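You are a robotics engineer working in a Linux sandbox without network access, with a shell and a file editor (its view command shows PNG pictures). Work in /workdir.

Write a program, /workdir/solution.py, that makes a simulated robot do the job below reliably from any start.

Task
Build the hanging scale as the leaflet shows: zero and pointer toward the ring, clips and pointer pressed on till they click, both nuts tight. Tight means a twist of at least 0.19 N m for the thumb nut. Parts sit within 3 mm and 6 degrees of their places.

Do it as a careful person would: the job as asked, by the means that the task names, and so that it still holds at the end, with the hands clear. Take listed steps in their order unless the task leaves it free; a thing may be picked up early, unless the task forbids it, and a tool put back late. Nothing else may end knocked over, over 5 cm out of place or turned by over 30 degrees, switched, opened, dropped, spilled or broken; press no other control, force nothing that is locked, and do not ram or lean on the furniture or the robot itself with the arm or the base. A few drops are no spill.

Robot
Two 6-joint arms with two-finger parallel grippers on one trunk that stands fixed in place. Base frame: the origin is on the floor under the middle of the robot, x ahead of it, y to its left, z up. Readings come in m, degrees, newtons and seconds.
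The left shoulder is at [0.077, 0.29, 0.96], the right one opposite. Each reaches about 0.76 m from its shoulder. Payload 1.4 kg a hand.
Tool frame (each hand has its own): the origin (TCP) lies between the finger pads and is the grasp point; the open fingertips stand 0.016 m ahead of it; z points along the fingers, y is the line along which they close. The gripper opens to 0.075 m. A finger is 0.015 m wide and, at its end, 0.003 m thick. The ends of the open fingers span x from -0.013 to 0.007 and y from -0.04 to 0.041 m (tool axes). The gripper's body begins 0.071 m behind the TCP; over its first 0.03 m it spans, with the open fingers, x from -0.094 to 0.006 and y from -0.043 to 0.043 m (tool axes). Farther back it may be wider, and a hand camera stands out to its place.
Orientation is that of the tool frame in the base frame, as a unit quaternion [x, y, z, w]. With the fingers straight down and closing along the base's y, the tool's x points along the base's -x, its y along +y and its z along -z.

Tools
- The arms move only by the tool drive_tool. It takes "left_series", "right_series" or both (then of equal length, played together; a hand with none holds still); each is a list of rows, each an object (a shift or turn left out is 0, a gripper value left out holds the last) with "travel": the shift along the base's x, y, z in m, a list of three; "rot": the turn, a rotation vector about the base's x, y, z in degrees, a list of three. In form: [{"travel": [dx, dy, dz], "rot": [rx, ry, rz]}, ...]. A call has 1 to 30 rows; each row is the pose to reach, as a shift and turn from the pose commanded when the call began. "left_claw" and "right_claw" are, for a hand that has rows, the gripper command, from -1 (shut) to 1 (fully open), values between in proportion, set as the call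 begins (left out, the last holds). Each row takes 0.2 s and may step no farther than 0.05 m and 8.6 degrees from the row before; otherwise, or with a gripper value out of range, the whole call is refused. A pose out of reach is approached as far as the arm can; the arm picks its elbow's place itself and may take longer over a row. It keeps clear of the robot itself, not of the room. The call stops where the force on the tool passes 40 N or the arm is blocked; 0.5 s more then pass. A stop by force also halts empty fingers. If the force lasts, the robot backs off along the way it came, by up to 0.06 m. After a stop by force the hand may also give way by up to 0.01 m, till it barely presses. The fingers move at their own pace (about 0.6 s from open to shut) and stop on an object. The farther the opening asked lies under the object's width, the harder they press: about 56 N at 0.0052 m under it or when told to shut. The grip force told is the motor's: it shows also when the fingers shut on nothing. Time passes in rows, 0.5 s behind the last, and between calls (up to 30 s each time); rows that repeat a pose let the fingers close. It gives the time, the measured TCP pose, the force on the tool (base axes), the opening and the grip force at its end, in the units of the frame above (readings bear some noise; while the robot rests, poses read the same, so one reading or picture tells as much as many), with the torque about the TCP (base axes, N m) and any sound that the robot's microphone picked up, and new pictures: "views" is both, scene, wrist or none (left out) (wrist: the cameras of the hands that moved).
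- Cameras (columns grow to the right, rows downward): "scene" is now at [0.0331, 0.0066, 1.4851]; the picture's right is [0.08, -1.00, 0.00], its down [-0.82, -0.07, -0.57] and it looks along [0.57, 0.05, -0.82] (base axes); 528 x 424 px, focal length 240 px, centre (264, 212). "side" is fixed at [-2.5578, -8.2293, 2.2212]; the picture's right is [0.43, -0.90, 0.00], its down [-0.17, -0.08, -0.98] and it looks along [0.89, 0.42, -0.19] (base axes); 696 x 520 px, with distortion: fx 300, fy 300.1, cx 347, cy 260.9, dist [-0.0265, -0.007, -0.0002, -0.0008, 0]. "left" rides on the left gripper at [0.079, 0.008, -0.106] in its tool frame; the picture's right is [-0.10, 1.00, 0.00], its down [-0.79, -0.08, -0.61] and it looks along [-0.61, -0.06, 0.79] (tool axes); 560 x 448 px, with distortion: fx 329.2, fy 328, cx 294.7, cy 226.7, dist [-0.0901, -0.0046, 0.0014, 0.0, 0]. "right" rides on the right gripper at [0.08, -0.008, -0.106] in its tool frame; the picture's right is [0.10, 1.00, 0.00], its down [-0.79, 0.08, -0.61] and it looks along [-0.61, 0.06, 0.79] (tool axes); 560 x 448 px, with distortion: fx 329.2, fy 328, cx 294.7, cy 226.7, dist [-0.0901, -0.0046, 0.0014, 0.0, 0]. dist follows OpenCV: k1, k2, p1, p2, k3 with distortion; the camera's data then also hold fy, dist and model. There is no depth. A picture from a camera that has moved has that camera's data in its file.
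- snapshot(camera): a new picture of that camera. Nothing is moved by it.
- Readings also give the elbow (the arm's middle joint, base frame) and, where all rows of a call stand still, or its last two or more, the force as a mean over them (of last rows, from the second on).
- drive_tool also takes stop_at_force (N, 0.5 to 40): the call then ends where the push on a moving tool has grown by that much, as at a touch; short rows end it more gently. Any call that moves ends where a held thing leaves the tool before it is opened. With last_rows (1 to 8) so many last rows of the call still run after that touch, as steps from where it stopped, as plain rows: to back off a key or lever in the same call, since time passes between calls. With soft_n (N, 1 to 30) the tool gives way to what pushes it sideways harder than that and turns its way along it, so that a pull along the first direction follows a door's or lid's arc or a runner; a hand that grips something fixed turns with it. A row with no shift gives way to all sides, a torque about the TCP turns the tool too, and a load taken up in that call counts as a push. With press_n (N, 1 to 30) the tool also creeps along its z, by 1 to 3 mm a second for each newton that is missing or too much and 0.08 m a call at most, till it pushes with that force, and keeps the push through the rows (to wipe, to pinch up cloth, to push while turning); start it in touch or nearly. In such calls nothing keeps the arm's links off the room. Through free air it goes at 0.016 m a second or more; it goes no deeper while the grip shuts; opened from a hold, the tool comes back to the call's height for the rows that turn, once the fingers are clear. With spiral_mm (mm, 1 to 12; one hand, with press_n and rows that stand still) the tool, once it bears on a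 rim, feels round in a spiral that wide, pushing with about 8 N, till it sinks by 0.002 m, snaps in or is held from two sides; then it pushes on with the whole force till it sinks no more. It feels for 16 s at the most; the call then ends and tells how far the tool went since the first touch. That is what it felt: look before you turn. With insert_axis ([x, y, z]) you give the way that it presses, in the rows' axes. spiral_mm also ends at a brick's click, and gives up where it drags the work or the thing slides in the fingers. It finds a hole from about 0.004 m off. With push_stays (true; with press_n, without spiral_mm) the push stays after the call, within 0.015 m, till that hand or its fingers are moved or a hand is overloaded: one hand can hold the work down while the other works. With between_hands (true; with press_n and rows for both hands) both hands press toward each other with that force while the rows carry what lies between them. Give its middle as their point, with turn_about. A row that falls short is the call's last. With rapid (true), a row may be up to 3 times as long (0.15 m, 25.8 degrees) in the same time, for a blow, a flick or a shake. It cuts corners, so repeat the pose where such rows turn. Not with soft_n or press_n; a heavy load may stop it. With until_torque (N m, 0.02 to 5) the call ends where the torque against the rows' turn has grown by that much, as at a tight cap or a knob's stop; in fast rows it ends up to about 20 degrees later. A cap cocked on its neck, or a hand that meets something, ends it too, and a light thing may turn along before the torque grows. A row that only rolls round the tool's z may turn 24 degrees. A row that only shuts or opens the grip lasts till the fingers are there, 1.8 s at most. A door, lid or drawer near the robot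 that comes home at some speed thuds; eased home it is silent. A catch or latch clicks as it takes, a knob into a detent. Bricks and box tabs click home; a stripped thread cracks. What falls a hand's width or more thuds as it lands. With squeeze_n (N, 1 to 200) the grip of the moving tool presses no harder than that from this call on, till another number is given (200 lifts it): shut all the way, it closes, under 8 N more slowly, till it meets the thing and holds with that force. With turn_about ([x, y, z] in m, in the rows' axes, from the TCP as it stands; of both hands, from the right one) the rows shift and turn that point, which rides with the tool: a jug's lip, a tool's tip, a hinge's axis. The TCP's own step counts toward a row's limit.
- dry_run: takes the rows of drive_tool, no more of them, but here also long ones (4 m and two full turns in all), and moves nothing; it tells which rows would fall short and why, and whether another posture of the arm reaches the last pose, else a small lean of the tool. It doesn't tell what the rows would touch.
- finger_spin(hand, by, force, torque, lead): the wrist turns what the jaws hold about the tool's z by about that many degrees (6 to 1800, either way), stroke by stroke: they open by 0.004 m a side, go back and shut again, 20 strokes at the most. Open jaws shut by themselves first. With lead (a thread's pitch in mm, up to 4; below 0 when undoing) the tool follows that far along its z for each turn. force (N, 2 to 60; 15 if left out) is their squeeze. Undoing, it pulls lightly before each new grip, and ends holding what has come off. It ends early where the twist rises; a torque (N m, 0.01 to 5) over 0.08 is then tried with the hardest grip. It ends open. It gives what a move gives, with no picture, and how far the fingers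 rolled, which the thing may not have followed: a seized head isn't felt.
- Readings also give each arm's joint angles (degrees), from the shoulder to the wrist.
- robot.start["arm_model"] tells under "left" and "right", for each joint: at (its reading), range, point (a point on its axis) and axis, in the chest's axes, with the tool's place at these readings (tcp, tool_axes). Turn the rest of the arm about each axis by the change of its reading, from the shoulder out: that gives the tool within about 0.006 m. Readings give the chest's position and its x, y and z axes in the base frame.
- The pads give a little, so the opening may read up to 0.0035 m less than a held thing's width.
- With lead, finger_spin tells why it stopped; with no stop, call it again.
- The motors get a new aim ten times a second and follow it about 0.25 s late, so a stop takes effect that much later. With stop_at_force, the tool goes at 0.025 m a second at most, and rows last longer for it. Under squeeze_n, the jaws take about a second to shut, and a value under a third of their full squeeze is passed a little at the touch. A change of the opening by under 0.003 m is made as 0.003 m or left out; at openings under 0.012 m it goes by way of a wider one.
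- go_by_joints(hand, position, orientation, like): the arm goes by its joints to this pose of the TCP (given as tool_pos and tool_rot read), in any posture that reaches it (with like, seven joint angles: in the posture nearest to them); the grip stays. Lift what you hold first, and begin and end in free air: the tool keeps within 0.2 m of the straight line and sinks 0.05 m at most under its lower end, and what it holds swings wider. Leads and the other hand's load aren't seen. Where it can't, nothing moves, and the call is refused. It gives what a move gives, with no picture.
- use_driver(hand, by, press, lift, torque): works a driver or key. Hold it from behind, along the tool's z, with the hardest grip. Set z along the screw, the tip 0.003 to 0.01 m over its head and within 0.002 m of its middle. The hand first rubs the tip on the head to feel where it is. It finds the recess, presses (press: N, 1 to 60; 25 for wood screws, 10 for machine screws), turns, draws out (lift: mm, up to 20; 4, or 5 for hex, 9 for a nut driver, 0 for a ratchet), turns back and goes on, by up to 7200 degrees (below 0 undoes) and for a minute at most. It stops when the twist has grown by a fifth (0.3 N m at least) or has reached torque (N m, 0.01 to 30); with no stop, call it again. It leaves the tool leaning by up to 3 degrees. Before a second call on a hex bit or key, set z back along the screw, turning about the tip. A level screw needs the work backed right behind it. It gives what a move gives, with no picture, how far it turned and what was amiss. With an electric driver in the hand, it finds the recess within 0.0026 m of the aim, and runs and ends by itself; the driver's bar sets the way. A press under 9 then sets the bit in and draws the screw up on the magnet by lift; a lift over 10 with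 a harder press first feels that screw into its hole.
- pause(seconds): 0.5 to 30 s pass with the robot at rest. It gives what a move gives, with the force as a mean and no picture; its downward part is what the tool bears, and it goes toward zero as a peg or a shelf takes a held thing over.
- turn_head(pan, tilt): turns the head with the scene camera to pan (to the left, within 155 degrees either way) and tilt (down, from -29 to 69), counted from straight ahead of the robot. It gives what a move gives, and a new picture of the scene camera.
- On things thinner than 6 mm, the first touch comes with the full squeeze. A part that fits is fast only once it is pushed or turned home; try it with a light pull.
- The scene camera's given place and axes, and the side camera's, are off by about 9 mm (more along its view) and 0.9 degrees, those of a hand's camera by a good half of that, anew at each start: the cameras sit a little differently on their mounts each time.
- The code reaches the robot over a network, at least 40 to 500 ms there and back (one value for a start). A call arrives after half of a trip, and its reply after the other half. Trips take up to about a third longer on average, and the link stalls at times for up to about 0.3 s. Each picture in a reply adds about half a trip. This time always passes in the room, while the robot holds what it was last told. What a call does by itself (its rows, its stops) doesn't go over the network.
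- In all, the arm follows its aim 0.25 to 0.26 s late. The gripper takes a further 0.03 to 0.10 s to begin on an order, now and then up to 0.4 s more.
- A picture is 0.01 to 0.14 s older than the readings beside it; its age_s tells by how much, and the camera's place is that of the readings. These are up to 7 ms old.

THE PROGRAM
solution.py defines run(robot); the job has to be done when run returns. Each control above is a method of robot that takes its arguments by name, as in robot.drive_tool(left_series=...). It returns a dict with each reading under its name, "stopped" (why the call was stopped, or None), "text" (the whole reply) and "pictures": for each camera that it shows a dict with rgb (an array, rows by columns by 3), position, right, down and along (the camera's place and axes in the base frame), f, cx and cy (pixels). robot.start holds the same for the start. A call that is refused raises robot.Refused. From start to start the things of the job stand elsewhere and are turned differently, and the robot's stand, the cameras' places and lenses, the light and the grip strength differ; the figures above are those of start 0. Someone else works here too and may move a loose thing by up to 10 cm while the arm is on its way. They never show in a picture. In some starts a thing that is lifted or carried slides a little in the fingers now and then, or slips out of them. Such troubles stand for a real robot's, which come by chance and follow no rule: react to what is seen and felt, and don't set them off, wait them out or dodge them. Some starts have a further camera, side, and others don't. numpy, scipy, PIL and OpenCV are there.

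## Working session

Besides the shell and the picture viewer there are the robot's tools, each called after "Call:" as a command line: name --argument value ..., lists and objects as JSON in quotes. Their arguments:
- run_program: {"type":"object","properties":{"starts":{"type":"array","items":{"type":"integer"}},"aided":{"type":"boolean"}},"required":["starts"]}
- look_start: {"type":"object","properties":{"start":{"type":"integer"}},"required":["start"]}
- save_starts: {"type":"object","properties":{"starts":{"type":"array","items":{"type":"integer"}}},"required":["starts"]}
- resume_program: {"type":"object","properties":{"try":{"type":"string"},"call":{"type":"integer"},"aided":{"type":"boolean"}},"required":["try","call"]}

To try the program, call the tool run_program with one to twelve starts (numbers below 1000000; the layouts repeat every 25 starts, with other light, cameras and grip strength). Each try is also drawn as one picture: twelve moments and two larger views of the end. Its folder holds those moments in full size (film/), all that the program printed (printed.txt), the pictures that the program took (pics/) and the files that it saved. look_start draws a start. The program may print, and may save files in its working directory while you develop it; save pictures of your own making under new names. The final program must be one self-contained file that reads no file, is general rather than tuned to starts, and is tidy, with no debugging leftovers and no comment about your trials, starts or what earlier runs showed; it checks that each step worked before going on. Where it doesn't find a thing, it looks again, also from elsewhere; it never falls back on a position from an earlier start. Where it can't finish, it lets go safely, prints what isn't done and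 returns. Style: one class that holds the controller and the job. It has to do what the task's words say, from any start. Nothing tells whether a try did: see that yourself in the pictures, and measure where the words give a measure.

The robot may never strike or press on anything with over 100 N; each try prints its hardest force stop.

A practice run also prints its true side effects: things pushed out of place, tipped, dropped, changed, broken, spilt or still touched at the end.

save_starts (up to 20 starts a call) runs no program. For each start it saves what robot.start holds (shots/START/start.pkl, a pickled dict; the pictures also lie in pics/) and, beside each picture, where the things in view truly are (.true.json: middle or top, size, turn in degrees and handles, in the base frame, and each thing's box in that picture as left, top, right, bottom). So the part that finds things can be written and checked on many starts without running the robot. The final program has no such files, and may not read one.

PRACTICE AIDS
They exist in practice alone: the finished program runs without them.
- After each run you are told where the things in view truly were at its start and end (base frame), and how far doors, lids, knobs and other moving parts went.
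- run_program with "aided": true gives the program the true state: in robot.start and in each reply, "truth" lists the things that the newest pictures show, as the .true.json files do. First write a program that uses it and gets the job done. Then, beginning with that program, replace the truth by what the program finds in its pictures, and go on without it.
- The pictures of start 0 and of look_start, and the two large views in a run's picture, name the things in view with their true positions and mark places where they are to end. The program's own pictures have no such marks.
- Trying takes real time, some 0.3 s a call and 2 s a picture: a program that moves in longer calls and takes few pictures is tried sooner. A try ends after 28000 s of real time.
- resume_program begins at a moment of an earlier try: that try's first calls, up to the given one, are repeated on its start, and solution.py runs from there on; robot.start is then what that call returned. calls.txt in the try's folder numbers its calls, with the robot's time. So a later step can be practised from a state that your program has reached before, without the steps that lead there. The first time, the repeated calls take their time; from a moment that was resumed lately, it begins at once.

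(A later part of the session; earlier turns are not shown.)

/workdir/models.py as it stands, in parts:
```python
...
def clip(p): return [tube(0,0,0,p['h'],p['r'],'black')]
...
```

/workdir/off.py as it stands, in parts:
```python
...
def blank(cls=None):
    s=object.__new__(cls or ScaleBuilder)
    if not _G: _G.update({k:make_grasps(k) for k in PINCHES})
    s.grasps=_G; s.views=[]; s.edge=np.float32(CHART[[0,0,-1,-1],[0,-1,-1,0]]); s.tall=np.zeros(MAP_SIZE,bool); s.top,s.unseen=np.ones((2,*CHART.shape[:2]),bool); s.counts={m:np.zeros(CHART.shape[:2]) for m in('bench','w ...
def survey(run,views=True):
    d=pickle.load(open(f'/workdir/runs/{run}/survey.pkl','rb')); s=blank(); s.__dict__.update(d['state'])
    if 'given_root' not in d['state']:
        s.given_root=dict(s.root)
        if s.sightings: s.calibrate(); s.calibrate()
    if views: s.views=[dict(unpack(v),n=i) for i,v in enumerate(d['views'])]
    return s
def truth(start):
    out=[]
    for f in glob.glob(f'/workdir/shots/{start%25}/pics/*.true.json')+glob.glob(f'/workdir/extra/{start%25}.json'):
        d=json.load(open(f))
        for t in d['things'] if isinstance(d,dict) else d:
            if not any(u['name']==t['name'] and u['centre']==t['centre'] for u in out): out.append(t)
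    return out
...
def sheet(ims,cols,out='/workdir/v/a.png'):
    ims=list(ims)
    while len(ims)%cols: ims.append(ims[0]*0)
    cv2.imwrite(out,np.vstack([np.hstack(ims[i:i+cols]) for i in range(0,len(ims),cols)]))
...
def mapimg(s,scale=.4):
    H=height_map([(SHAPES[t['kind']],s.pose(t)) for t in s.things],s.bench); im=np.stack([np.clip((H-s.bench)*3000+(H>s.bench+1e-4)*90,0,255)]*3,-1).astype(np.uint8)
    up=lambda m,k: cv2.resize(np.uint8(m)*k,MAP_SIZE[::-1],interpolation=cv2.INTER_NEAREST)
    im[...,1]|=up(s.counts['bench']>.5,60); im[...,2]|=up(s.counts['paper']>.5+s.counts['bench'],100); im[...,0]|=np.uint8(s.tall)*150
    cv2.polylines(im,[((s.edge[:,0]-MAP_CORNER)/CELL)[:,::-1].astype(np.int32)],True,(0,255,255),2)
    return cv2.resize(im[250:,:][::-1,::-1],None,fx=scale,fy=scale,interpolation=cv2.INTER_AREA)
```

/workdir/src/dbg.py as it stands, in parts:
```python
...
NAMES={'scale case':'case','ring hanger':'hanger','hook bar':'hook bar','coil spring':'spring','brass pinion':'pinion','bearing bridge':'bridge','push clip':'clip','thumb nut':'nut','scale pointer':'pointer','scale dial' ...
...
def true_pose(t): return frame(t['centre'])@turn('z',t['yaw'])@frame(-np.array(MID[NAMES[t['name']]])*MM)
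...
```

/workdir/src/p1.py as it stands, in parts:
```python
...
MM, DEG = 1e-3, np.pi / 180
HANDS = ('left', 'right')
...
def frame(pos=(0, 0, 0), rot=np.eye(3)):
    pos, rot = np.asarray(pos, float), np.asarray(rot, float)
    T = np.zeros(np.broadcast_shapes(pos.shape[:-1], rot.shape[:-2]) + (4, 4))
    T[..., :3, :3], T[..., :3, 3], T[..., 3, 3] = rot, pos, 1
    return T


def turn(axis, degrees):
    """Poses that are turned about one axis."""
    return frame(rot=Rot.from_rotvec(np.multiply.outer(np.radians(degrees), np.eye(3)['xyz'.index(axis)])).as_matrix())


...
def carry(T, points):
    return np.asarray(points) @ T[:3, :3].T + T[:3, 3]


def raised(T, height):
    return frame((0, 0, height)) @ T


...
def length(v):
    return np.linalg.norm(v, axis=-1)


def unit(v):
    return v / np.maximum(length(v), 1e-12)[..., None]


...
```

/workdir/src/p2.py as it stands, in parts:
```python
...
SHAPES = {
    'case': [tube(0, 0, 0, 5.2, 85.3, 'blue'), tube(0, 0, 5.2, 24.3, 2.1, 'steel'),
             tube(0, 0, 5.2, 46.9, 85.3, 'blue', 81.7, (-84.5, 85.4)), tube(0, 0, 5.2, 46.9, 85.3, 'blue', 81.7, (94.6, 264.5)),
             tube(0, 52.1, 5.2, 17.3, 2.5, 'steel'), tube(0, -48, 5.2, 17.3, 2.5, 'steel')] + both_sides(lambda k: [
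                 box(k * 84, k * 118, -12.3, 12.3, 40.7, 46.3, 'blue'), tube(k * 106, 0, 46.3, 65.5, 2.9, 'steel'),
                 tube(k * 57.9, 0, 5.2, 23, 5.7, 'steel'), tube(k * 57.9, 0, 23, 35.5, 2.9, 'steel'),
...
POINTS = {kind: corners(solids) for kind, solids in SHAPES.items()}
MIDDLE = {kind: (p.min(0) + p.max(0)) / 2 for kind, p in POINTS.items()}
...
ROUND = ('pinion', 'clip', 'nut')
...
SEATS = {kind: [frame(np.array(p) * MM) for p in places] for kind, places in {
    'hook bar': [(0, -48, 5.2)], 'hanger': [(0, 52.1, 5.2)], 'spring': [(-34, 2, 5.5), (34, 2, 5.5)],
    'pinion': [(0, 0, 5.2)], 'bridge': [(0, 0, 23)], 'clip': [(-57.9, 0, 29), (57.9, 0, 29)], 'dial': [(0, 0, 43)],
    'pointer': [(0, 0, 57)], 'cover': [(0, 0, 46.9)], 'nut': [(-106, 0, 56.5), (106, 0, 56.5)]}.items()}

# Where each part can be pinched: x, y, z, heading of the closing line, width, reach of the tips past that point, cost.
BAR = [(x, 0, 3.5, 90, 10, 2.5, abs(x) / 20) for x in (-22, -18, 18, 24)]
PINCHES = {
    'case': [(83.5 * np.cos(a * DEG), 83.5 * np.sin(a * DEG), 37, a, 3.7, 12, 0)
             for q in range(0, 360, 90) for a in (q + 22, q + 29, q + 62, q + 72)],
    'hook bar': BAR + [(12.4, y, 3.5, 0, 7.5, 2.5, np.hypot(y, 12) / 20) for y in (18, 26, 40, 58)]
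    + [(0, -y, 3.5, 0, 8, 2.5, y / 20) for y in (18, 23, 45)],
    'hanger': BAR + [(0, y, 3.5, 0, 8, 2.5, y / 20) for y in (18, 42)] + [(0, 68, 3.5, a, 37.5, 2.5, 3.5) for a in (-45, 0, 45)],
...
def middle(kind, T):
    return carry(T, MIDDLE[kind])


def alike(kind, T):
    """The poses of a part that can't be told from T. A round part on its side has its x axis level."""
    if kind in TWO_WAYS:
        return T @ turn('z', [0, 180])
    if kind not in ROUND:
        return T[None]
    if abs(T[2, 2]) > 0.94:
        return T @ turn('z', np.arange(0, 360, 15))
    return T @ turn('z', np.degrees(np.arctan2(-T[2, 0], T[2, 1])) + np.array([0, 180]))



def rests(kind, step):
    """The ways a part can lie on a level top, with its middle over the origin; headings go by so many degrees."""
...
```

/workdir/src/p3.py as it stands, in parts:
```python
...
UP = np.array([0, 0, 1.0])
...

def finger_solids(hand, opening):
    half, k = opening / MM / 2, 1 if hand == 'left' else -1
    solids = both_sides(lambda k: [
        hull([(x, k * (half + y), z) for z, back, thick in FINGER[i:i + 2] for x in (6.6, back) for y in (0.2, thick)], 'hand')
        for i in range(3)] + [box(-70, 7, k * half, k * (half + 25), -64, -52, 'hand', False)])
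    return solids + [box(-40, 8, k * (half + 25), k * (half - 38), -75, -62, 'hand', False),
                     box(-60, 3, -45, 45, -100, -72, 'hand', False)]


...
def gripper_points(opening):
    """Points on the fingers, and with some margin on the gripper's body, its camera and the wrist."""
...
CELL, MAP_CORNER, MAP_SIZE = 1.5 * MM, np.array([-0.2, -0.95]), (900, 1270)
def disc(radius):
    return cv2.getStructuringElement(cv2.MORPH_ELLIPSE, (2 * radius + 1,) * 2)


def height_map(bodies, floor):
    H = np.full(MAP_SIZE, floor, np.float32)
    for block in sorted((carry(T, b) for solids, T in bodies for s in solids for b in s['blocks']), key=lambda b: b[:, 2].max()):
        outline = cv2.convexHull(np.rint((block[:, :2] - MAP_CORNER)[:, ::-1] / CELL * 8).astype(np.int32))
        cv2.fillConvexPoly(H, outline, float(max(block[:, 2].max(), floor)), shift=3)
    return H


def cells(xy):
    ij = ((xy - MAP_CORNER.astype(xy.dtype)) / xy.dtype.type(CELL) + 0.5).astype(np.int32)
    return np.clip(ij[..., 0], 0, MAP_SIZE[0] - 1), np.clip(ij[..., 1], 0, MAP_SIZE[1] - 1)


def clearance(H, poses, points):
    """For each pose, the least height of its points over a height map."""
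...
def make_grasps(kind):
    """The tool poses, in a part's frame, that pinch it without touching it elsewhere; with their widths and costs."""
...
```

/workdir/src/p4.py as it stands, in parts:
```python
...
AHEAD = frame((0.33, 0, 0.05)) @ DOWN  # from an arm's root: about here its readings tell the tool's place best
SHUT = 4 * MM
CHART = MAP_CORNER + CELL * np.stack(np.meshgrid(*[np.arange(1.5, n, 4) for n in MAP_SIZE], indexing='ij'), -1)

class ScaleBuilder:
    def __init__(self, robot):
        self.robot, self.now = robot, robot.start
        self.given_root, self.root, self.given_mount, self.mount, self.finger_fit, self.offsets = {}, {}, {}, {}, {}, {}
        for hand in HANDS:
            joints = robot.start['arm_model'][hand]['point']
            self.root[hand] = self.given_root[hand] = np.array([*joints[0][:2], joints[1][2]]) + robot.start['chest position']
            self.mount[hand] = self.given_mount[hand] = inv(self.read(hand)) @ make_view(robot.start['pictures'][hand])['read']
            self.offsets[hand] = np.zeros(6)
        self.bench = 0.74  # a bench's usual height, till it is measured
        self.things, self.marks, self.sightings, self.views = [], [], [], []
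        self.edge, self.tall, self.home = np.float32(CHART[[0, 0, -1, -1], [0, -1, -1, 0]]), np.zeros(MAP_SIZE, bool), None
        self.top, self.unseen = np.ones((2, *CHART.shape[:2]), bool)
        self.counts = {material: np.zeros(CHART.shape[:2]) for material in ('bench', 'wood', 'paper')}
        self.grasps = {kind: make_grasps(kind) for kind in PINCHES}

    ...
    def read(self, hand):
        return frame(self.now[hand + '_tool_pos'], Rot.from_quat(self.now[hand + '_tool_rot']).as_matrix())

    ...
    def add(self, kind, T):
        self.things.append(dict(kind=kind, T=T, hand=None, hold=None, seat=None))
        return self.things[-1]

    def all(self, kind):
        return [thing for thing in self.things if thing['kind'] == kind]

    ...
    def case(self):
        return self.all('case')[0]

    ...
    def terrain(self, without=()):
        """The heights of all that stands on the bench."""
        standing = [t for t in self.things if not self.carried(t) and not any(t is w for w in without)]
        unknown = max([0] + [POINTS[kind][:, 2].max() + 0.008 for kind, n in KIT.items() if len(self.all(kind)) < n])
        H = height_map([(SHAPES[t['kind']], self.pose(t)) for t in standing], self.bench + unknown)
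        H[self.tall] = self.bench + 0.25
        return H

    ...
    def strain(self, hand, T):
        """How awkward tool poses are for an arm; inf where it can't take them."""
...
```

Call:
run_program --starts '[23,18,21,14,7,5,22,0]'

```text
start 23: the program ran to its end; ended at 193 s after 91 calls; force stops 0; side effects: none; picture: runs/016_start23/film.png
truly, at the start (base frame, m): ring hanger middle [0.442, -0.205, 0.748], turned -164.0 degrees; hook bar middle [0.616, -0.114, 0.748], turned 84.0 degrees; coil spring middle [0.438, -0.001, 0.746], turned -16.0 degrees; coil spring middle [0.426, 0.194, 0.746], turned 140.0 degrees; brass pinion middle [0.47, 0.345, 0.778], turned -90.0 degrees; bearing bridge middle [0.449, 0.46, 0.759], turned -79.0 degrees; scale dial middle [0.753, -0.302, 0.745], turned 46.0 degrees; glazed cover middle [0.785, 0.478, 0.755], turned 150.0 degrees; scale pointer middle [0.492, -0.354, 0.746], turned -101.0 degrees; push clip middle [0.516, 0.355, 0.746], turned -53.0 degrees; thumb nut middle [0.592, 0.408, 0.753], turned -148.0 degrees; push clip middle [0.371, 0.381, 0.746], turned 78.0 degrees; thumb nut middle [0.578, 0.323, 0.753], turned -60.0 degrees
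truly, at the end (base frame, m): ring hanger middle [0.442, -0.205, 0.748], turned -164.0 degrees; hook bar middle [0.616, -0.114, 0.748], turned 84.0 degrees; coil spring middle [0.438, -0.001, 0.746], turned -16.0 degrees; coil spring middle [0.426, 0.194, 0.746], turned 140.0 degrees; brass pinion middle [0.47, 0.345, 0.778], turned -90.0 degrees; bearing bridge middle [0.449, 0.46, 0.759], turned -79.0 degrees; scale dial middle [0.753, -0.302, 0.745], turned 46.0 degrees; glazed cover middle [0.785, 0.478, 0.755], turned 150.0 degrees; scale pointer middle [0.492, -0.354, 0.746], turned -101.0 degrees; push clip middle [0.516, 0.355, 0.746], turned -53.0 degrees; thumb nut middle [0.592, 0.408, 0.753], turned -148.0 degrees; push clip middle [0.371, 0.381, 0.746], turned 78.0 degrees; thumb nut middle [0.578, 0.323, 0.753], turned -60.0 degrees; scale case middle [0.575, 0.15, 0.791], turned -90.0 degrees
36 views, clock 192.9 cpu 22 MB 205

start 18: the program ran to its end; ended at 147 s after 69 calls; force stops 0; side effects: none; picture: runs/016_start18/film.png
truly, at the start (base frame, m): ring hanger middle [0.41, -0.365, 0.748], turned -136.0 degrees; hook bar middle [0.62, -0.022, 0.748], turned 88.0 degrees; coil spring middle [0.372, 0.281, 0.746], turned 12.0 degrees; coil spring middle [0.391, -0.164, 0.746], turned -139.0 degrees; brass pinion middle [0.42, 0.395, 0.778], turned -90.0 degrees; bearing bridge middle [0.42, 0.542, 0.76], turned -90.0 degrees; scale dial middle [0.622, -0.237, 0.745], turned -94.0 degrees; glazed cover middle [0.692, 0.594, 0.755], turned 166.0 degrees; scale pointer middle [0.361, -0.015, 0.746], turned 10.0 degrees; thumb nut middle [0.382, 0.518, 0.761], turned -79.0 degrees; push clip middle [0.327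, 0.549, 0.748], turned -101.0 degrees; thumb nut middle [0.518, 0.371, 0.753], turned -82.0 degrees; scale case middle [0.525, 0.2, 0.791], turned -90.0 degrees
truly, at the end (base frame, m): ring hanger middle [0.41, -0.365, 0.748], turned -136.0 degrees; hook bar middle [0.62, -0.022, 0.748], turned 88.0 degrees; coil spring middle [0.372, 0.281, 0.746], turned 12.0 degrees; coil spring middle [0.391, -0.164, 0.746], turned -139.0 degrees; brass pinion middle [0.42, 0.395, 0.778], turned -90.0 degrees; bearing bridge middle [0.42, 0.542, 0.76], turned -90.0 degrees; scale dial middle [0.622, -0.237, 0.745], turned -94.0 degrees; glazed cover middle [0.692, 0.594, 0.755], turned 166.0 degrees; scale pointer middle [0.361, -0.015, 0.746], turned 10.0 degrees; push clip middle [0.65, 0.235, 0.746], turned -157.0 degrees; thumb nut middle [0.518, 0.371, 0.753], turned -82.0 degrees; scale case middle [0.525, 0.2, 0.791], turned -90.0 degrees; leaflet middle [0.871, 0.103, 0.873], turned -85.0 degrees
28 views, clock 147.3 cpu 17 MB 194

start 21: the program ran to its end; ended at 145 s after 68 calls; force stops 0; side effects: none; picture: runs/016_start21/film.png
truly, at the start (base frame, m): ring hanger middle [0.467, -0.281, 0.748], turned -87.0 degrees; hook bar middle [0.549, -0.174, 0.748], turned -86.0 degrees; coil spring middle [0.459, 0.047, 0.746], turned -34.0 degrees; coil spring middle [0.419, -0.06, 0.746], turned -118.0 degrees; brass pinion middle [0.47, 0.245, 0.778], turned -90.0 degrees; bearing bridge middle [0.443, 0.344, 0.756], turned -91.0 degrees; scale dial middle [0.634, -0.359, 0.745], turned 178.0 degrees; glazed cover middle [0.726, 0.408, 0.755], turned 52.0 degrees; scale pointer middle [0.404, -0.408, 0.746], turned 137.0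 degrees; push clip middle [0.404, 0.355, 0.754], turned 37.0 degrees; thumb nut middle [0.36, 0.254, 0.751], turned -173.0 degrees; push clip middle [0.459, 0.177, 0.746], turned -27.0 degrees; thumb nut middle [0.398, 0.15, 0.753], turned 61.0 degrees; scale case middle [0.575, 0.05, 0.791], turned -90.0 degrees
truly, at the end (base frame, m): ring hanger middle [0.467, -0.281, 0.748], turned -87.0 degrees; hook bar middle [0.549, -0.174, 0.748], turned -86.0 degrees; coil spring middle [0.459, 0.047, 0.746], turned -34.0 degrees; coil spring middle [0.419, -0.06, 0.746], turned -118.0 degrees; scale dial middle [0.634, -0.359, 0.745], turned 178.0 degrees; glazed cover middle [0.726, 0.408, 0.755], turned 52.0 degrees; scale pointer middle [0.404, -0.408, 0.746], turned 137.0 degrees; thumb nut middle [0.36, 0.254, 0.751], turned -173.0 degrees; push clip middle [0.459, 0.177, 0.746], turned -27.0 degrees; thumb nut middle [0.398, 0.15, 0.753], turned 61.0 degrees; scale case middle [0.575, 0.05, 0.791], turned -90.0 degrees
28 views, clock 144.8 cpu 18 MB 201

start 14: the program ran to its end; ended at 144 s after 65 calls; force stops 0; side effects: none; picture: runs/016_start14/film.png
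truly, at the start (base frame, m): ring hanger middle [0.579, -0.335, 0.748], turned 15.0 degrees; hook bar middle [0.711, -0.197, 0.748], turned -81.0 degrees; coil spring middle [0.492, -0.328, 0.746], turned -170.0 degrees; coil spring middle [0.501, -0.163, 0.746], turned 3.0 degrees; brass pinion middle [0.57, 0.195, 0.778], turned -90.0 degrees; bearing bridge middle [0.551, 0.291, 0.759], turned -82.0 degrees; scale dial middle [0.738, -0.424, 0.745], turned -89.0 degrees; glazed cover middle [0.779, 0.417, 0.755], turned 77.0 degrees; scale pointer middle [0.526, -0.524, 0.746], turned 119.0 degrees; push clip middle [0.469, 0.32, 0.746], turned 14.0 degrees; thumb nut middle [0.507, 0.51, 0.753], turned 31.0 degrees; push clip middle [0.53, 0.113, 0.746], turned 62.0 degrees; thumb nut middle [0.522, 0.045, 0.753], turned -66.0 degrees
truly, at the end (base frame, m): ring hanger middle [0.579, -0.335, 0.748], turned 15.0 degrees; hook bar middle [0.711, -0.197, 0.748], turned -81.0 degrees; coil spring middle [0.492, -0.328, 0.746], turned -170.0 degrees; coil spring middle [0.501, -0.163, 0.746], turned 3.0 degrees; brass pinion middle [0.57, 0.195, 0.778], turned -90.0 degrees; bearing bridge middle [0.551, 0.291, 0.759], turned -82.0 degrees; scale dial middle [0.738, -0.424, 0.745], turned -89.0 degrees; glazed cover middle [0.779, 0.417, 0.755], turned 77.0 degrees; scale pointer middle [0.526, -0.524, 0.746], turned 119.0 degrees; push clip middle [0.469, 0.32, 0.746], turned 14.0 degrees; thumb nut middle [0.522, 0.045, 0.753], turned -66.0 degrees; scale case middle [0.675, 0.0, 0.791], turned -90.0 degrees
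26 views, clock 143.8 cpu 17 MB 194

start 7: the program ran to its end; ended at 144 s after 68 calls; force stops 0; side effects: none; picture: runs/016_start7/film.png
truly, at the start (base frame, m): ring hanger middle [0.508, -0.321, 0.748], turned -4.0 degrees; hook bar middle [0.677, -0.221, 0.748], turned -97.0 degrees; coil spring middle [0.463, -0.171, 0.746], turned 39.0 degrees; coil spring middle [0.451, -0.03, 0.746], turned 155.0 degrees; brass pinion middle [0.52, 0.195, 0.778], turned -90.0 degrees; bearing bridge middle [0.52, 0.342, 0.76], turned -90.0 degrees; scale dial middle [0.726, -0.419, 0.745], turned -158.0 degrees; glazed cover middle [0.753, 0.272, 0.755], turned -106.0 degrees; scale pointer middle [0.593, -0.447, 0.746], turned 178.0 degrees; push clip middle [0.503, 0.108, 0.746], turned 79.0 degrees; thumb nut middle [0.415, 0.374, 0.753], turned 52.0 degrees; thumb nut middle [0.507, 0.454, 0.753], turned 0.0 degrees
truly, at the end (base frame, m): ring hanger middle [0.508, -0.321, 0.748], turned -4.0 degrees; hook bar middle [0.677, -0.221, 0.748], turned -97.0 degrees; coil spring middle [0.463, -0.171, 0.746], turned 39.0 degrees; coil spring middle [0.451, -0.03, 0.746], turned 155.0 degrees; brass pinion middle [0.52, 0.195, 0.778], turned -90.0 degrees; scale dial middle [0.726, -0.419, 0.745], turned -158.0 degrees; glazed cover middle [0.753, 0.272, 0.755], turned -106.0 degrees; scale pointer middle [0.593, -0.447, 0.746], turned 178.0 degrees; push clip middle [0.503, 0.108, 0.746], turned 79.0 degrees; thumb nut middle [0.507, 0.454, 0.753], turned 0.0 degrees; scale case middle [0.625, 0.0, 0.791], turned -90.0 degrees
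28 views, clock 144.1 cpu 17 MB 200

start 5: the program ran to its end; ended at 187 s after 85 calls; force stops 0; side effects: none; picture: runs/016_start5/film.png
truly, at the start (base frame, m): ring hanger middle [0.492, -0.31, 0.748], turned -88.0 degrees; hook bar middle [0.732, -0.233, 0.748], turned -112.0 degrees; coil spring middle [0.472, -0.121, 0.746], turned 52.0 degrees; coil spring middle [0.521, -0.202, 0.746], turned -98.0 degrees; brass pinion middle [0.52, 0.195, 0.778], turned -90.0 degrees; bearing bridge middle [0.507, 0.345, 0.76], turned -89.0 degrees; scale dial middle [0.724, -0.463, 0.745], turned 54.0 degrees; glazed cover middle [0.711, 0.366, 0.755], turned 104.0 degrees; scale pointer middle [0.541, -0.474, 0.746], turned 106.0 degrees; push clip middle [0.483, 0.225, 0.754], turned 131.0 degrees; thumb nut middle [0.75, 0.072, 0.753], turned -46.0 degrees; push clip middle [0.468, 0.501, 0.746], turned -165.0 degrees; thumb nut middle [0.48, -0.017, 0.753], turned 128.0 degrees; scale case middle [0.625, 0.0, 0.791], turned -90.0 degrees
truly, at the end (base frame, m): ring hanger middle [0.492, -0.31, 0.748], turned -88.0 degrees; hook bar middle [0.732, -0.233, 0.748], turned -112.0 degrees; coil spring middle [0.472, -0.121, 0.746], turned 52.0 degrees; coil spring middle [0.521, -0.202, 0.746], turned -98.0 degrees; brass pinion middle [0.52, 0.195, 0.778], turned -90.0 degrees; bearing bridge middle [0.507, 0.345, 0.76], turned -89.0 degrees; scale dial middle [0.724, -0.463, 0.745], turned 54.0 degrees; glazed cover middle [0.711, 0.366, 0.755], turned 104.0 degrees; scale pointer middle [0.541, -0.474, 0.746], turned 106.0 degrees; thumb nut middle [0.75, 0.072, 0.753], turned -46.0 degrees; push clip middle [0.468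, 0.501, 0.746], turned -165.0 degrees; thumb nut middle [0.48, -0.017, 0.753], turned 128.0 degrees
32 views, clock 186.8 cpu 18 MB 199

start 22: the program ran to its end; ended at 192 s after 76 calls; force stops 0; side effects: none; picture: runs/016_start22/film.png
truly, at the start (base frame, m): ring hanger middle [0.417, -0.38, 0.748], turned 133.0 degrees; hook bar middle [0.726, 0.162, 0.748], turned 175.0 degrees; coil spring middle [0.407, 0.198, 0.746], turned 146.0 degrees; coil spring middle [0.414, -0.094, 0.746], turned -3.0 degrees; brass pinion middle [0.47, 0.345, 0.778], turned -90.0 degrees; bearing bridge middle [0.462, 0.492, 0.76], turned -94.0 degrees; scale dial middle [0.688, -0.324, 0.745], turned -99.0 degrees; glazed cover middle [0.649, 0.516, 0.755], turned 108.0 degrees; scale pointer middle [0.735, -0.094, 0.746], turned -67.0 degrees; push clip middle [0.556, 0.322, 0.746], turned -138.0 degrees; thumb nut middle [0.432, 0.035, 0.753], turned 140.0 degrees; push clip middle [0.734, 0.294, 0.746], turned -125.0 degrees; thumb nut middle [0.402, 0.584, 0.754], turned 97.0 degrees; scale case middle [0.575, 0.15, 0.791], turned -90.0 degrees
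truly, at the end (base frame, m): ring hanger middle [0.417, -0.38, 0.748], turned 133.0 degrees; hook bar middle [0.726, 0.162, 0.748], turned 175.0 degrees; coil spring middle [0.407, 0.198, 0.746], turned 146.0 degrees; coil spring middle [0.414, -0.094, 0.746], turned -3.0 degrees; brass pinion middle [0.47, 0.345, 0.778], turned -90.0 degrees; bearing bridge middle [0.462, 0.492, 0.76], turned -94.0 degrees; scale dial middle [0.688, -0.324, 0.745], turned -99.0 degrees; glazed cover middle [0.649, 0.516, 0.755], turned 108.0 degrees; scale pointer middle [0.735, -0.094, 0.746], turned -67.0 degrees; thumb nut middle [0.432, 0.035, 0.753], turned 140.0 degrees; push clip middle [0.734, 0.294, 0.746], turned -125.0 degrees; scale case middle [0.575, 0.15, 0.791], turned -90.0 degrees; leaflet middle [0.943, 0.179, 0.873], turned -98.0 degrees
32 views, clock 190.9 cpu 21 MB 204

start 0: the program ran to its end; ended at 192 s after 75 calls; force stops 0; side effects: none; picture: runs/016_start0/film.png
truly, at the start (base frame, m): ring hanger middle [0.416, -0.203, 0.748], turned 169.0 degrees; hook bar middle [0.584, -0.107, 0.748], turned -85.0 degrees; coil spring middle [0.441, 0.048, 0.746], turned -1.0 degrees; coil spring middle [0.728, 0.085, 0.746], turned 120.0 degrees; brass pinion middle [0.47, 0.295, 0.778], turned -90.0 degrees; bearing bridge middle [0.456, 0.444, 0.76], turned -92.0 degrees; scale dial middle [0.685, -0.309, 0.745], turned 174.0 degrees; glazed cover middle [0.717, 0.446, 0.755], turned 55.0 degrees; scale pointer middle [0.468, -0.356, 0.746], turned -115.0 degrees; push clip middle [0.358, 0.332, 0.746], turned -82.0 degrees; thumb nut middle [0.372, 0.186, 0.753], turned 129.0 degrees; push clip middle [0.47, 0.582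, 0.746], turned -164.0 degrees; thumb nut middle [0.392, 0.029, 0.753], turned 124.0 degrees; scale case middle [0.575, 0.1, 0.791], turned -90.0 degrees
truly, at the end (base frame, m): ring hanger middle [0.416, -0.203, 0.748], turned 169.0 degrees; hook bar middle [0.584, -0.107, 0.748], turned -85.0 degrees; coil spring middle [0.441, 0.048, 0.746], turned -1.0 degrees; coil spring middle [0.728, 0.085, 0.746], turned 120.0 degrees; brass pinion middle [0.47, 0.295, 0.778], turned -90.0 degrees; bearing bridge middle [0.456, 0.444, 0.76], turned -92.0 degrees; scale dial middle [0.685, -0.309, 0.745], turned 174.0 degrees; glazed cover middle [0.717, 0.446, 0.755], turned 55.0 degrees; scale pointer middle [0.468, -0.356, 0.746], turned -115.0 degrees; push clip middle [0.358, 0.332, 0.746], turned -82.0 degrees; thumb nut middle [0.372, 0.186, 0.753], turned 129.0 degrees; push clip middle [0.47, 0.582, 0.746], turned -164.0 degrees; thumb nut middle [0.392, 0.029, 0.753], turned 124.0 degrees
30 views, clock 191.5 cpu 18 MB 199
```

```bash
cd /workdir
for s in 23 18 21 14 7 5 22 0; do echo -n "$s: "; grep -E "^add (clip|nut|bridge|pinion|spring|cover)" runs/016_start$s/log.txt | sed -E 's/add //; s/\.[0-9]* */ /g; s/ +/ /g; s/#[0-9]+//' | tr '\n' ';'; echo; done; cat > /tmp/a.py <<'E'
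exec(open('/workdir/off.py').read())
sheet([mapimg(survey('016_start%d'%k,False),.4)[:230,30:-30] for k in (23,18,21,14,7,5,22,0)],3)
E
python /tmp/a.py
```

```text
23: pinion [465 347 779 ] 0 0 ;cover [785 484 754 ] 151 1 ;bridge [445 466 764 ] 102 11 ;spring [425 195 745 ] 141 0 ;spring [433 -0 744 ] 164 0 ;nut [590 412 752 ] 122 90 ;nut [576 327 751 ] -150 91 ;clip [514 359 745 ] 0 0 ;clip [365 382 746 ] -81 180 ;
18: pinion [417 398 779 ] 0 1 ;cover [692 605 755 ] 167 0 ;bridge [422 540 752 ] 88 2 ;spring [368 284 744 ] 12 0 ;spring [ 389 -165 744 ] 41 0 ;nut [517 374 751 ] -172 93 ;nut [378 519 763 ] -169 89 ;clip [321 551 746 ] 88 91 ;clip [652 235 744 ] 0 0 ;
21: pinion [471 246 777 ] 0 1 ;cover [732 412 753 ] 52 1 ;bridge [442 344 756 ] 89 2 ;spring [423 -59 744 ] 62 0 ;spring [463 46 741 ] 145 2 ;nut [361 256 751 ] -18 89 ;nut [399 149 751 ] -29 90 ;clip [460 177 743 ] 0 1 ;clip [403 357 752 ] 0 0 ;
14: pinion [570 194 774 ] 0 0 ;cover [778 416 751 ] 77 1 ;bridge [566 312 749 ] 96 17 ;spring [ 493 -324 746 ] 10 0 ;spring [ 502 -162 745 ] 2 0 ;nut [505 511 753 ] -61 89 ;nut [521 43 751 ] -154 91 ;clip [529 110 745 ] 0 0 ;clip [468 321 746 ] 0 0 ;
7: pinion [518 198 776 ] 0 1 ;cover [755 276 755 ] 74 0 ;bridge [523 335 748 ] 90 0 ;spring [ 465 -169 746 ] 39 0 ;spring [453 -28 746 ] 155 0 ;nut [411 375 754 ] -37 90 ;nut [504 455 752 ] -90 91 ;clip [569 222 745 ] 0 0 ;clip [502 110 745 ] 0 0 ;
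5: pinion [521 195 778 ] 0 1 ;cover [711 369 752 ] 103 1 ;bridge [511 363 750 ] 92 4 ;spring [ 470 -120 744 ] 52 1 ;spring [ 522 -203 743 ] 82 0 ;nut [482 -15 750 ] 40 92 ;nut [756 69 751 ] -137 90 ;clip [483 225 754 ] 0 0 ;clip [464 502 745 ] 0 1 ;
22: pinion [466 347 778 ] 0 2 ;cover [649 518 754 ] 108 1 ;bridge [462 493 756 ] 87 24 ;spring [409 198 746 ] 146 0 ;spring [414 -96 746 ] -3 0 ;nut [397 586 758 ] -175 92 ;nut [432 35 751 ] 51 92 ;clip [555 322 745 ] 0 0 ;clip [737 292 745 ] 0 0 ;
0: pinion [468 297 775 ] 0 0 ;cover [713 448 750 ] 54 1 ;bridge [459 441 748 ] 88 1 ;spring [443 46 745 ] -1 1 ;spring [731 84 745 ] 119 0 ;nut [373 186 751 ] 40 90 ;nut [393 28 750 ] 36 90 ;clip [356 333 745 ] 0 0 ;clip [464 583 744 ] 0 0 ;
```

View /workdir/v/a.png

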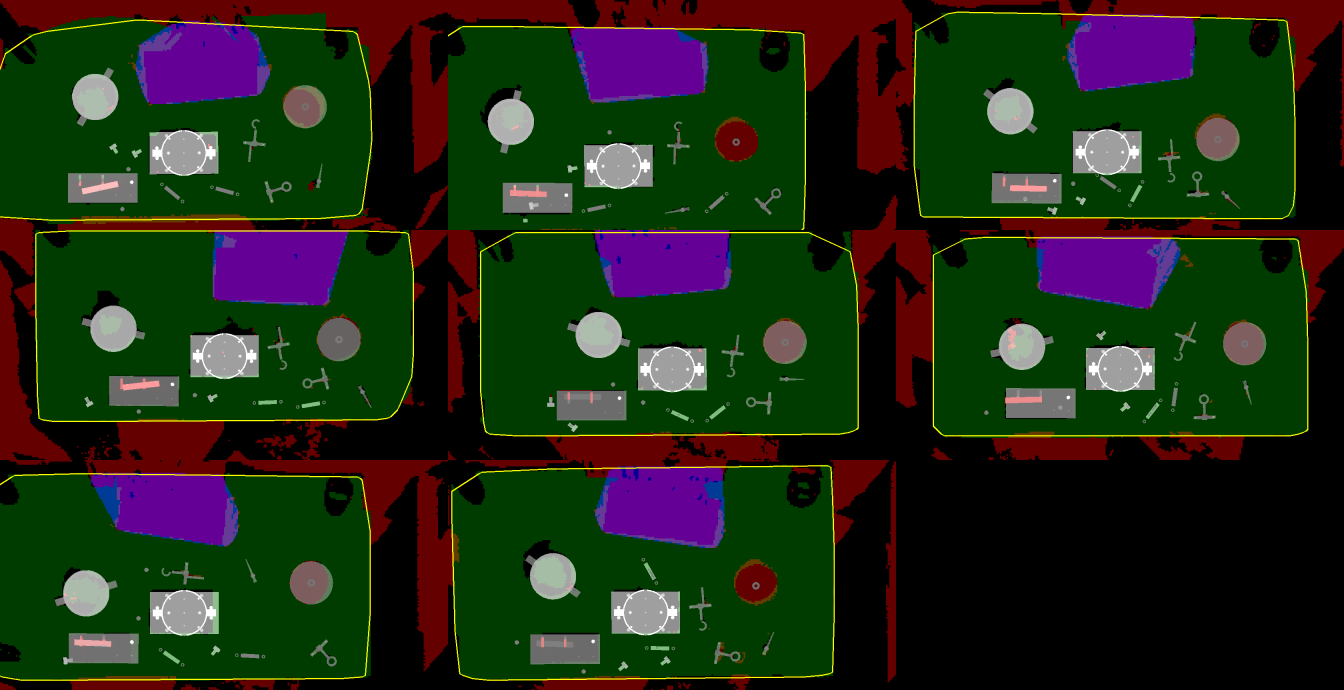

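```bash
cd /workdir && cat > src/p6.py <<'E'

    # ------------------------------------------------------------ planning

    def room(self, kind, tools, H, spare):
        """The cost of the gripper's nearness to things, for tool poses (rows) of each grasp (columns); nan: not asked for."""
        cost, widths = np.full(tools.shape[:2], np.inf), self.grasps[kind]['width']
        tight, loose = cv2.dilate(H, disc(1)), cv2.dilate(H, disc(4))
        for width in np.unique(widths):
            points, asked = gripper_points(max(width + spare, 13 * MM)), np.isfinite(tools[..., 0, 0]) & (widths == width)
            asked[asked] = clearance(tight, tools[asked], points) > 0
            margin = clearance(loose, tools[asked], points - np.outer(points[:, 2] < -0.03, (0, 0, -0.006)))
            cost[asked] = 1.5 * (margin < 0)
        return cost

    def handling(self, kind, poses, H):
        """The cost of taking or leaving a part in these poses, by pose, hand and grasp."""
        tools = poses[:, None] @ self.grasps[kind]['tool']
        cost = np.stack([np.maximum(self.strain(hand, tools), self.strain(hand, raised(tools, 0.02))) for hand in HANDS], 1)
        cost += (np.maximum(slant(tools, GAZE) - 55, 0)[:, None] / 20) ** 2 + self.grasps[kind]['cost'] / 2
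        tools[np.isinf(cost).all(1) | (tools[..., 2, 2] > -0.5)] = np.nan
        return cost + self.room(kind, tools, H, SPARE)[:, None]

    def seat_room(self, kind, seat):
        """The cost, apart from the arms, of each grasp for fitting a part; by its alike poses in the case."""
        place, before = frame((0.5, 0, 0)), ORDER[:[k for k, _ in ORDER].index(kind) + (kind in ('spring', 'clip', 'nut'))]
        H = height_map([(SHAPES['case'], place)] + [(SHAPES[k], place @ SEATS[k][i]) for k, i in before if (k, i) != (kind, seat)], 0)
        poses = alike(kind, SEATS[kind][seat])
        tools = poses[:, None] @ self.grasps[kind]['tool']
        tilt = slant(tools, UP)
        cost = (np.maximum(slant(tools, GAZE) - 35, 0) / 12) ** 2 + (tilt / 25) ** 2 + self.grasps[kind]['cost'] / 2
        tools[tilt > (1 if kind == 'nut' else 40)] = np.nan
        return poses, cost + self.room(kind, place @ tools, H, 6 * MM)

    def seating(self, kind, seat, cases):
        """The cost of fitting a part, by the case's pose, the part's alike pose, hand and grasp."""
        if (kind, seat) not in self.seats:
            self.seats[kind, seat] = self.seat_room(kind, seat)
        poses, fixed = self.seats[kind, seat]
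        i, g = np.nonzero(np.isfinite(fixed))
        tools, cost = cases[:, None] @ (poses[i] @ self.grasps[kind]['tool'][g]), np.full((len(cases), len(poses), 2, fixed.shape[1]), np.inf, np.float32)
        for k, hand in enumerate(HANDS):
            cost[:, i, k, g] = fixed[i, g] + 1.5 * self.strain(hand, raised(tools, 0.025))
        return cost

    def free_places(self, kind, rest, H, most=14):
        """Poses in which a part can be put down on the bench with room around it, the handiest first."""
        grid = CHART[::4, ::4].reshape(-1, 2)
        reach = np.array([length(grid - self.root[hand][:2]) for hand in HANDS])
        inward = cv2.distanceTransform(np.uint8(self.top), cv2.DIST_L2, 3) * 4 * CELL
        grid = grid[(reach.min(0) < 0.58) & (inward[::4, ::4].ravel() > 0.045)]
        poses = frame(np.c_[grid, np.full(len(grid), self.bench)]) @ rest
        points = footprint(kind, rest)
        xy = grid[:, None] + points
        i, j = cells(xy)
        free = (H[i, j].max(1) < self.bench + MM) & (inward[i // 4, j // 4].min(1) > 0.02)
        poses, picked = poses[free], []
        room = cv2.distanceTransform(np.uint8(H[::4, ::4] < self.bench + MM), cv2.DIST_L2, 3) * 4 * CELL
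        merit = np.minimum(room[i[free] // 4, j[free] // 4].min(1), 0.05) - 0.25 * np.abs(np.array([length(grid[free] - self.root[h][:2]) for h in HANDS]).min(0) - 0.4)
        for n in np.argsort(-merit):
            if len(picked) < most and all(length(poses[n, :3, 3] - poses[m, :3, 3]) > 0.06 for m in picked):
                picked.append(n)
        return poses[picked]

    def stopovers(self, kind, H):
        """Poses on the bench where a part can change hands or grasps: each as its alike poses, and their handling costs."""
        H, stops = cv2.dilate(H, disc(2)), []
        roomy = cv2.dilate(H, disc(9))
        for rest in rests(kind, 30):
            if kind == 'pinion' and rest[2, 2] < 0.9:
                continue
            places = self.free_places(kind, rest, roomy)
            if len(places):
                poses = np.array([alike(kind, T) for T in places])
                cost = self.handling(kind, poses.reshape(-1, 4, 4), H)
                stops += zip(poses, np.float32(cost).reshape(*poses.shape[:2], *cost.shape[1:]))
        return stops

    def route(self, thing, final, H):
        """The first move of the best way to the final costs (by hand and grasp): its cost, hand, grasp, and the part's
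        pose before and after; the last is None if the move is the final one."""
        kind = thing['kind']
        poses = alike(kind, thing['T'])
        first, onward = self.handling(kind, poses, H), final
        if (first + final).min() > first.min() + final.min() + STOPOVER and np.isfinite(first.min()):
            stops = self.stopovers(kind, H)
            through = np.array([cost.min(0) for _, cost in stops]).reshape(-1, *final.shape)
            for _ in range(3 if kind in ROUND else 1):
                rest = (through + onward).min((1, 2), initial=np.inf) + STOPOVER
                onward = np.minimum(final, (through + rest[:, None, None]).min(0, initial=np.inf))
        i, hand, grasp = np.unravel_index((first + onward).argmin(), first.shape)
        cost, goal = first[i, hand, grasp] + onward[hand, grasp], None
        if onward[hand, grasp] < final[hand, grasp]:
            goals, costs = stops[(through[:, hand, grasp] + rest).argmin()]
            goal = goals[costs[:, hand, grasp].argmin()]
        return cost, HANDS[hand], grasp, poses[i], goal

    def work_spots(self, steps):
        """Poses of the case on the bench that suit these steps, best first, with their costs and the parts in the way."""
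        loose = [t for t in self.things if t['kind'] in SEATS and t['seat'] is None]
        fixed = cv2.dilate(self.terrain(loose + [t for t in self.things if t is self.case or t['seat'] is not None]), disc(5))
        inward = cv2.distanceTransform(np.uint8(self.top), cv2.DIST_L2, 3) * 4 * CELL
        grid = CHART[::3, ::4][inward[::3, ::4] > 0.06]
        grid = grid[np.min([length(grid - self.root[hand][:2]) for hand in HANDS], 0) < 0.52]
        grid = grid[np.max([length(grid - self.root[hand][:2]) for hand in HANDS], 0) < 0.7]
        spots = (frame(np.c_[grid, np.full(len(grid), self.bench)])[:, None] @ turn('z', np.arange(0, 360, 15))).reshape(-1, 4, 4)
        shape = np.vstack([POINTS['case']] + [carry(SEATS[k][0], POINTS[k]) for k in ('hook bar', 'hanger')])
        shape = shape[length(shape[:, :2]) > 0.084]
        spots = spots[clearance(fixed, spots, shape + 0.5 * MM * UP) > 0]
        cost, H, blocked = np.zeros(len(spots)), self.terrain(loose + [self.case]), []
        for thing in loose:
            local = np.einsum('nij,pi->npj', spots[:, :2, :2], middle(thing['kind'], thing['T'])[:2] + footprint(thing['kind'], thing['T'])) - np.einsum('nij,ni->nj', spots[:, :2, :2], spots[:, :2, 3])[:, None]
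            x, y = np.abs(local[..., 0]), np.abs(local[..., 1])
            blocked.append(((np.hypot(x, y) < 0.112) | (x < 0.032) & (y < 0.155) | (y < 0.035) & (x < 0.14)).any(1))
            cost += CLEARING * blocked[-1]
        for kind, seat in steps:
            takes = [self.handling(kind, alike(kind, t['T']), H).min(0) for t in loose if t['kind'] == kind]
            take = np.minimum(takes[seat % len(takes)] - min(takes[seat % len(takes)].min(), 99), STOPOVER + 2) if takes else 0
            for n in range(0, len(spots), 100):
                cost[n:n + 100] += np.minimum((self.seating(kind, seat, spots[n:n + 100]) + take).min((1, 2, 3)), 12 if kind == 'nut' else 99)
        return spots, cost, np.array(blocked).T, loose
E
python - <<'E'
p='/workdir/src/p4.py'; t=open(p).read()
t=t.replace("SHUT = 4 * MM\n","""SHUT, SPARE = 4 * MM, 11 * MM  # the opening for looking, and how much wider than a part the fingers come down
GAZE = unit(np.array([-0.079, 0, 0.116]))  # from a hand's camera to its fingertips
STOPOVER, CLEARING = 4, 3  # the costs of putting a part down on the way, and of moving one out of the way
""")
t=t.replace("        self.grasps = {kind: make_grasps(kind) for kind in PINCHES}","        self.grasps, self.seats = {kind: make_grasps(kind) for kind in PINCHES}, {}")
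open(p,'w').write(t)
p='/workdir/src/p2.py'; t=open(p).read()
t=t.replace("# Where each part can be pinched","ORDER = [(kind, i) for kind, seats in SEATS.items() for i in range(len(seats))]\n\n# Where each part can be pinched")
t=t.replace('''def alike(kind, T):''','''def footprint(kind, T):
    """Points that cover a part as seen from above, from its middle."""
    p = np.vstack([(b + u * (b.mean(0) - b)) for s in SHAPES[kind] for b in s['blocks'] for u in (0, 0.35, 0.7)])
    p = ((p - MIDDLE[kind]) @ T[:3, :3].T)[:, :2]
    return p[np.unique(np.rint(p / 0.008), axis=0, return_index=True)[1]]


def alike(kind, T):''')
open(p,'w').write(t)
p='/workdir/src/p3.py'; t=open(p).read()
t=t.replace('''def finger_solids(''','''def slant(T, way):
    """The angle between a direction in a tool's frame and straight down."""
    return np.degrees(np.arccos(np.clip(-T[..., 2, :3] @ way, -1, 1)))


def finger_solids(''')
open(p,'w').write(t)
p='/workdir/off.py'; t=open(p).read()
t=t.replace("s.grasps=_G;","s.grasps=_G; s.seats={};")
t+='''
def synth(start):
    """planner state from the truth"""
    s=survey('016_start0',False); TT=truth(start); s.things=[]; s.bench=.74
    for h in HANDS: s.root[h]=s.given_root[h]; s.offsets[h]=np.zeros(6)
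    pin=[t for t in TT if t['name']=='brass pinion'][0]['centre']; C=frame((pin[0]+.105,pin[1]-.195,.758))@turn('z',-90)
    s.add('case',C); s.add('cradle',raised(C,-.018)); s.add('board',frame((-.135,.303,-.018))@C); s.home=C
    for t in TT:
        k=NAMES.get(t['name'])
        if k and k!='case':
            T=true_pose(t)
            if k=='nut' and t['centre'][2]<.763: T=frame(t['centre'])@turn('z',t['yaw']-90)@turn('x',90)@frame((0,0,-.0165))
            if k not in('bridge','nut','pinion') and T[2,3]<.744: T[2,3]=.74
            s.add(k,T)
    s.top=(CHART[...,0]>C[0,3]-.245)&(CHART[...,0]<C[0,3]+.55)&(np.abs(CHART[...,1]-C[1,3])<.72)
    X,Y=np.meshgrid(np.arange(MAP_SIZE[0])*CELL+MAP_CORNER[0],np.arange(MAP_SIZE[1])*CELL+MAP_CORNER[1],indexing='ij')
    s.tall=(X>C[0,3]+.24)&(np.abs(Y-C[1,3]+.05)<.2); s.edge=cv2.convexHull(np.float32(CHART[s.top])); s.counts={'bench':s.top*1.,'wood':s.top*0.,'paper':s.top*0.}
    return s
'''
open(p,'w').write(t)
E
cat > /tmp/a.py <<'E'
exec(open('/workdir/off.py').read())
s=synth(0)
print({k:len(g['tool']) for k,g in s.grasps.items()})
for k,i in ORDER:
    p,c=s.seat_room(k,i); print(k,i,np.isfinite(c).sum(),np.sort(c.ravel())[:3])
for st in range(25):
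    s=synth(st); out=[]
    for t in s.things:
        if t['kind'] in PINCHES:
            wo=[t]+([s.case] if t['kind']!='case' else [])
            c=s.handling(t['kind'],alike(t['kind'],t['T']),s.terrain(wo)).min()
            if c>3: out.append('%s %.1f'%(t['kind'],c)+str(np.round(middle(t['kind'],t['T'])[:2],2)))
    print(st,len(s.things),s.case['T'][:2,3],', '.join(out))
E
python /tmp/a.py
```

```text
{'case': 208, 'hook bar': 199, 'hanger': 172, 'spring': 72, 'pinion': 14, 'bridge': 110, 'clip': 96, 'dial': 288, 'pointer': 288, 'cover': 60, 'nut': 48}
hook bar 0 56 [0.54 0.55 0.63]
hanger 0 54 [1.75 1.75 1.75]
spring 0 78 [1.5 1.5 1.5]
spring 1 76 [1.5 1.5 1.5]
pinion 0 248 [0. 0. 0.]
bridge 0 164 [0. 0. 0.]
clip 0 345 [0. 0. 0.]
clip 1 341 [0. 0. 0.]
dial 0 261 [0. 0. 0.]
pointer 0 264 [0.   0.   0.08]
cover 0 112 [0. 0. 0.]
nut 0 24 [0. 0. 0.]
nut 1 24 [0. 0. 0.]
0 16 [0.57 0.1 ] spring inf[0.73 0.08]
1 16 [ 0.57 -0.05] cover inf[0.69 0.28]
2 16 [0.57 0.  ] 
3 16 [0.62 0.  ] hook bar 4.1[ 0.75 -0.2 ], cover inf[0.7  0.35], clip 4.0[0.43 0.25]
4 15 [0.57 0.  ] hanger inf[ 0.42 -0.32], hook bar inf[ 0.71 -0.26], spring inf[ 0.4 -0.1], spring inf[ 0.43 -0.17], bridge inf[0.45 0.29], dial inf[ 0.66 -0.49], cover inf[0.74 0.33], pointer inf[ 0.43 -0.47], clip inf[0.46 0.02], nut inf[0.41 0.07], nut inf[0.41 0.01]
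5 16 [0.62 0.  ] hook bar 4.0[ 0.73 -0.23], dial inf[ 0.72 -0.46], cover inf[0.71 0.37], nut inf[0.75 0.07]
6 16 [0.62 0.05] hook bar inf[ 0.75 -0.18], dial inf[ 0.74 -0.42], nut inf[0.46 0.22]
7 15 [0.62 0.  ] hanger inf[ 0.51 -0.32], hook bar inf[ 0.68 -0.22], spring inf[ 0.46 -0.17], spring inf[ 0.45 -0.03], bridge inf[0.52 0.34], dial inf[ 0.73 -0.42], cover inf[0.75 0.27], pointer inf[ 0.59 -0.45], clip inf[0.5  0.11], nut inf[0.42 0.37], nut inf[0.51 0.45]
8 16 [0.57 0.05] cover inf[0.74 0.42]
9 16 [0.57 0.  ] spring inf[ 0.72 -0.01]
10 16 [0.57 0.1 ] dial inf[ 0.77 -0.33], cover inf[0.69 0.48]
11 16 [ 0.57 -0.05] cover inf[0.69 0.24]
12 16 [0.57 0.05] nut inf[0.37 0.3 ]
13 16 [0.62 0.1 ] hook bar 3.3[ 0.72 -0.11]
14 16 [0.67 0.  ] case 3.1[0.68 0.  ], dial inf[ 0.74 -0.42], cover inf[0.78 0.42]
15 16 [ 0.62 -0.05] dial inf[ 0.76 -0.43], cover inf[0.72 0.32]
16 16 [ 0.57 -0.05] dial inf[ 0.74 -0.45]
17 16 [0.57 0.1 ] nut inf[0.66 0.33]
18 15 [0.53 0.2 ] hanger inf[ 0.41 -0.36], hook bar inf[ 0.62 -0.02], spring inf[0.37 0.28], spring inf[ 0.39 -0.16], bridge inf[0.42 0.54], dial inf[ 0.62 -0.24], cover inf[0.69 0.59], pointer inf[ 0.36 -0.01], nut inf[0.38 0.52], clip inf[0.33 0.55], nut inf[0.52 0.37]
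19 16 [0.62 0.05] cover inf[0.8 0.4], clip 4.1[0.43 0.32]
20 16 [0.57 0.  ] 
21 16 [0.57 0.05] 
22 16 [0.57 0.15] hook bar inf[0.73 0.16], cover inf[0.65 0.52], pointer inf[ 0.74 -0.09], clip 5.2[0.73 0.29], nut inf[0.4  0.58]
23 16 [0.57 0.15] dial inf[ 0.75 -0.3 ], cover inf[0.78 0.48]
24 16 [0.57 0.05] 
```

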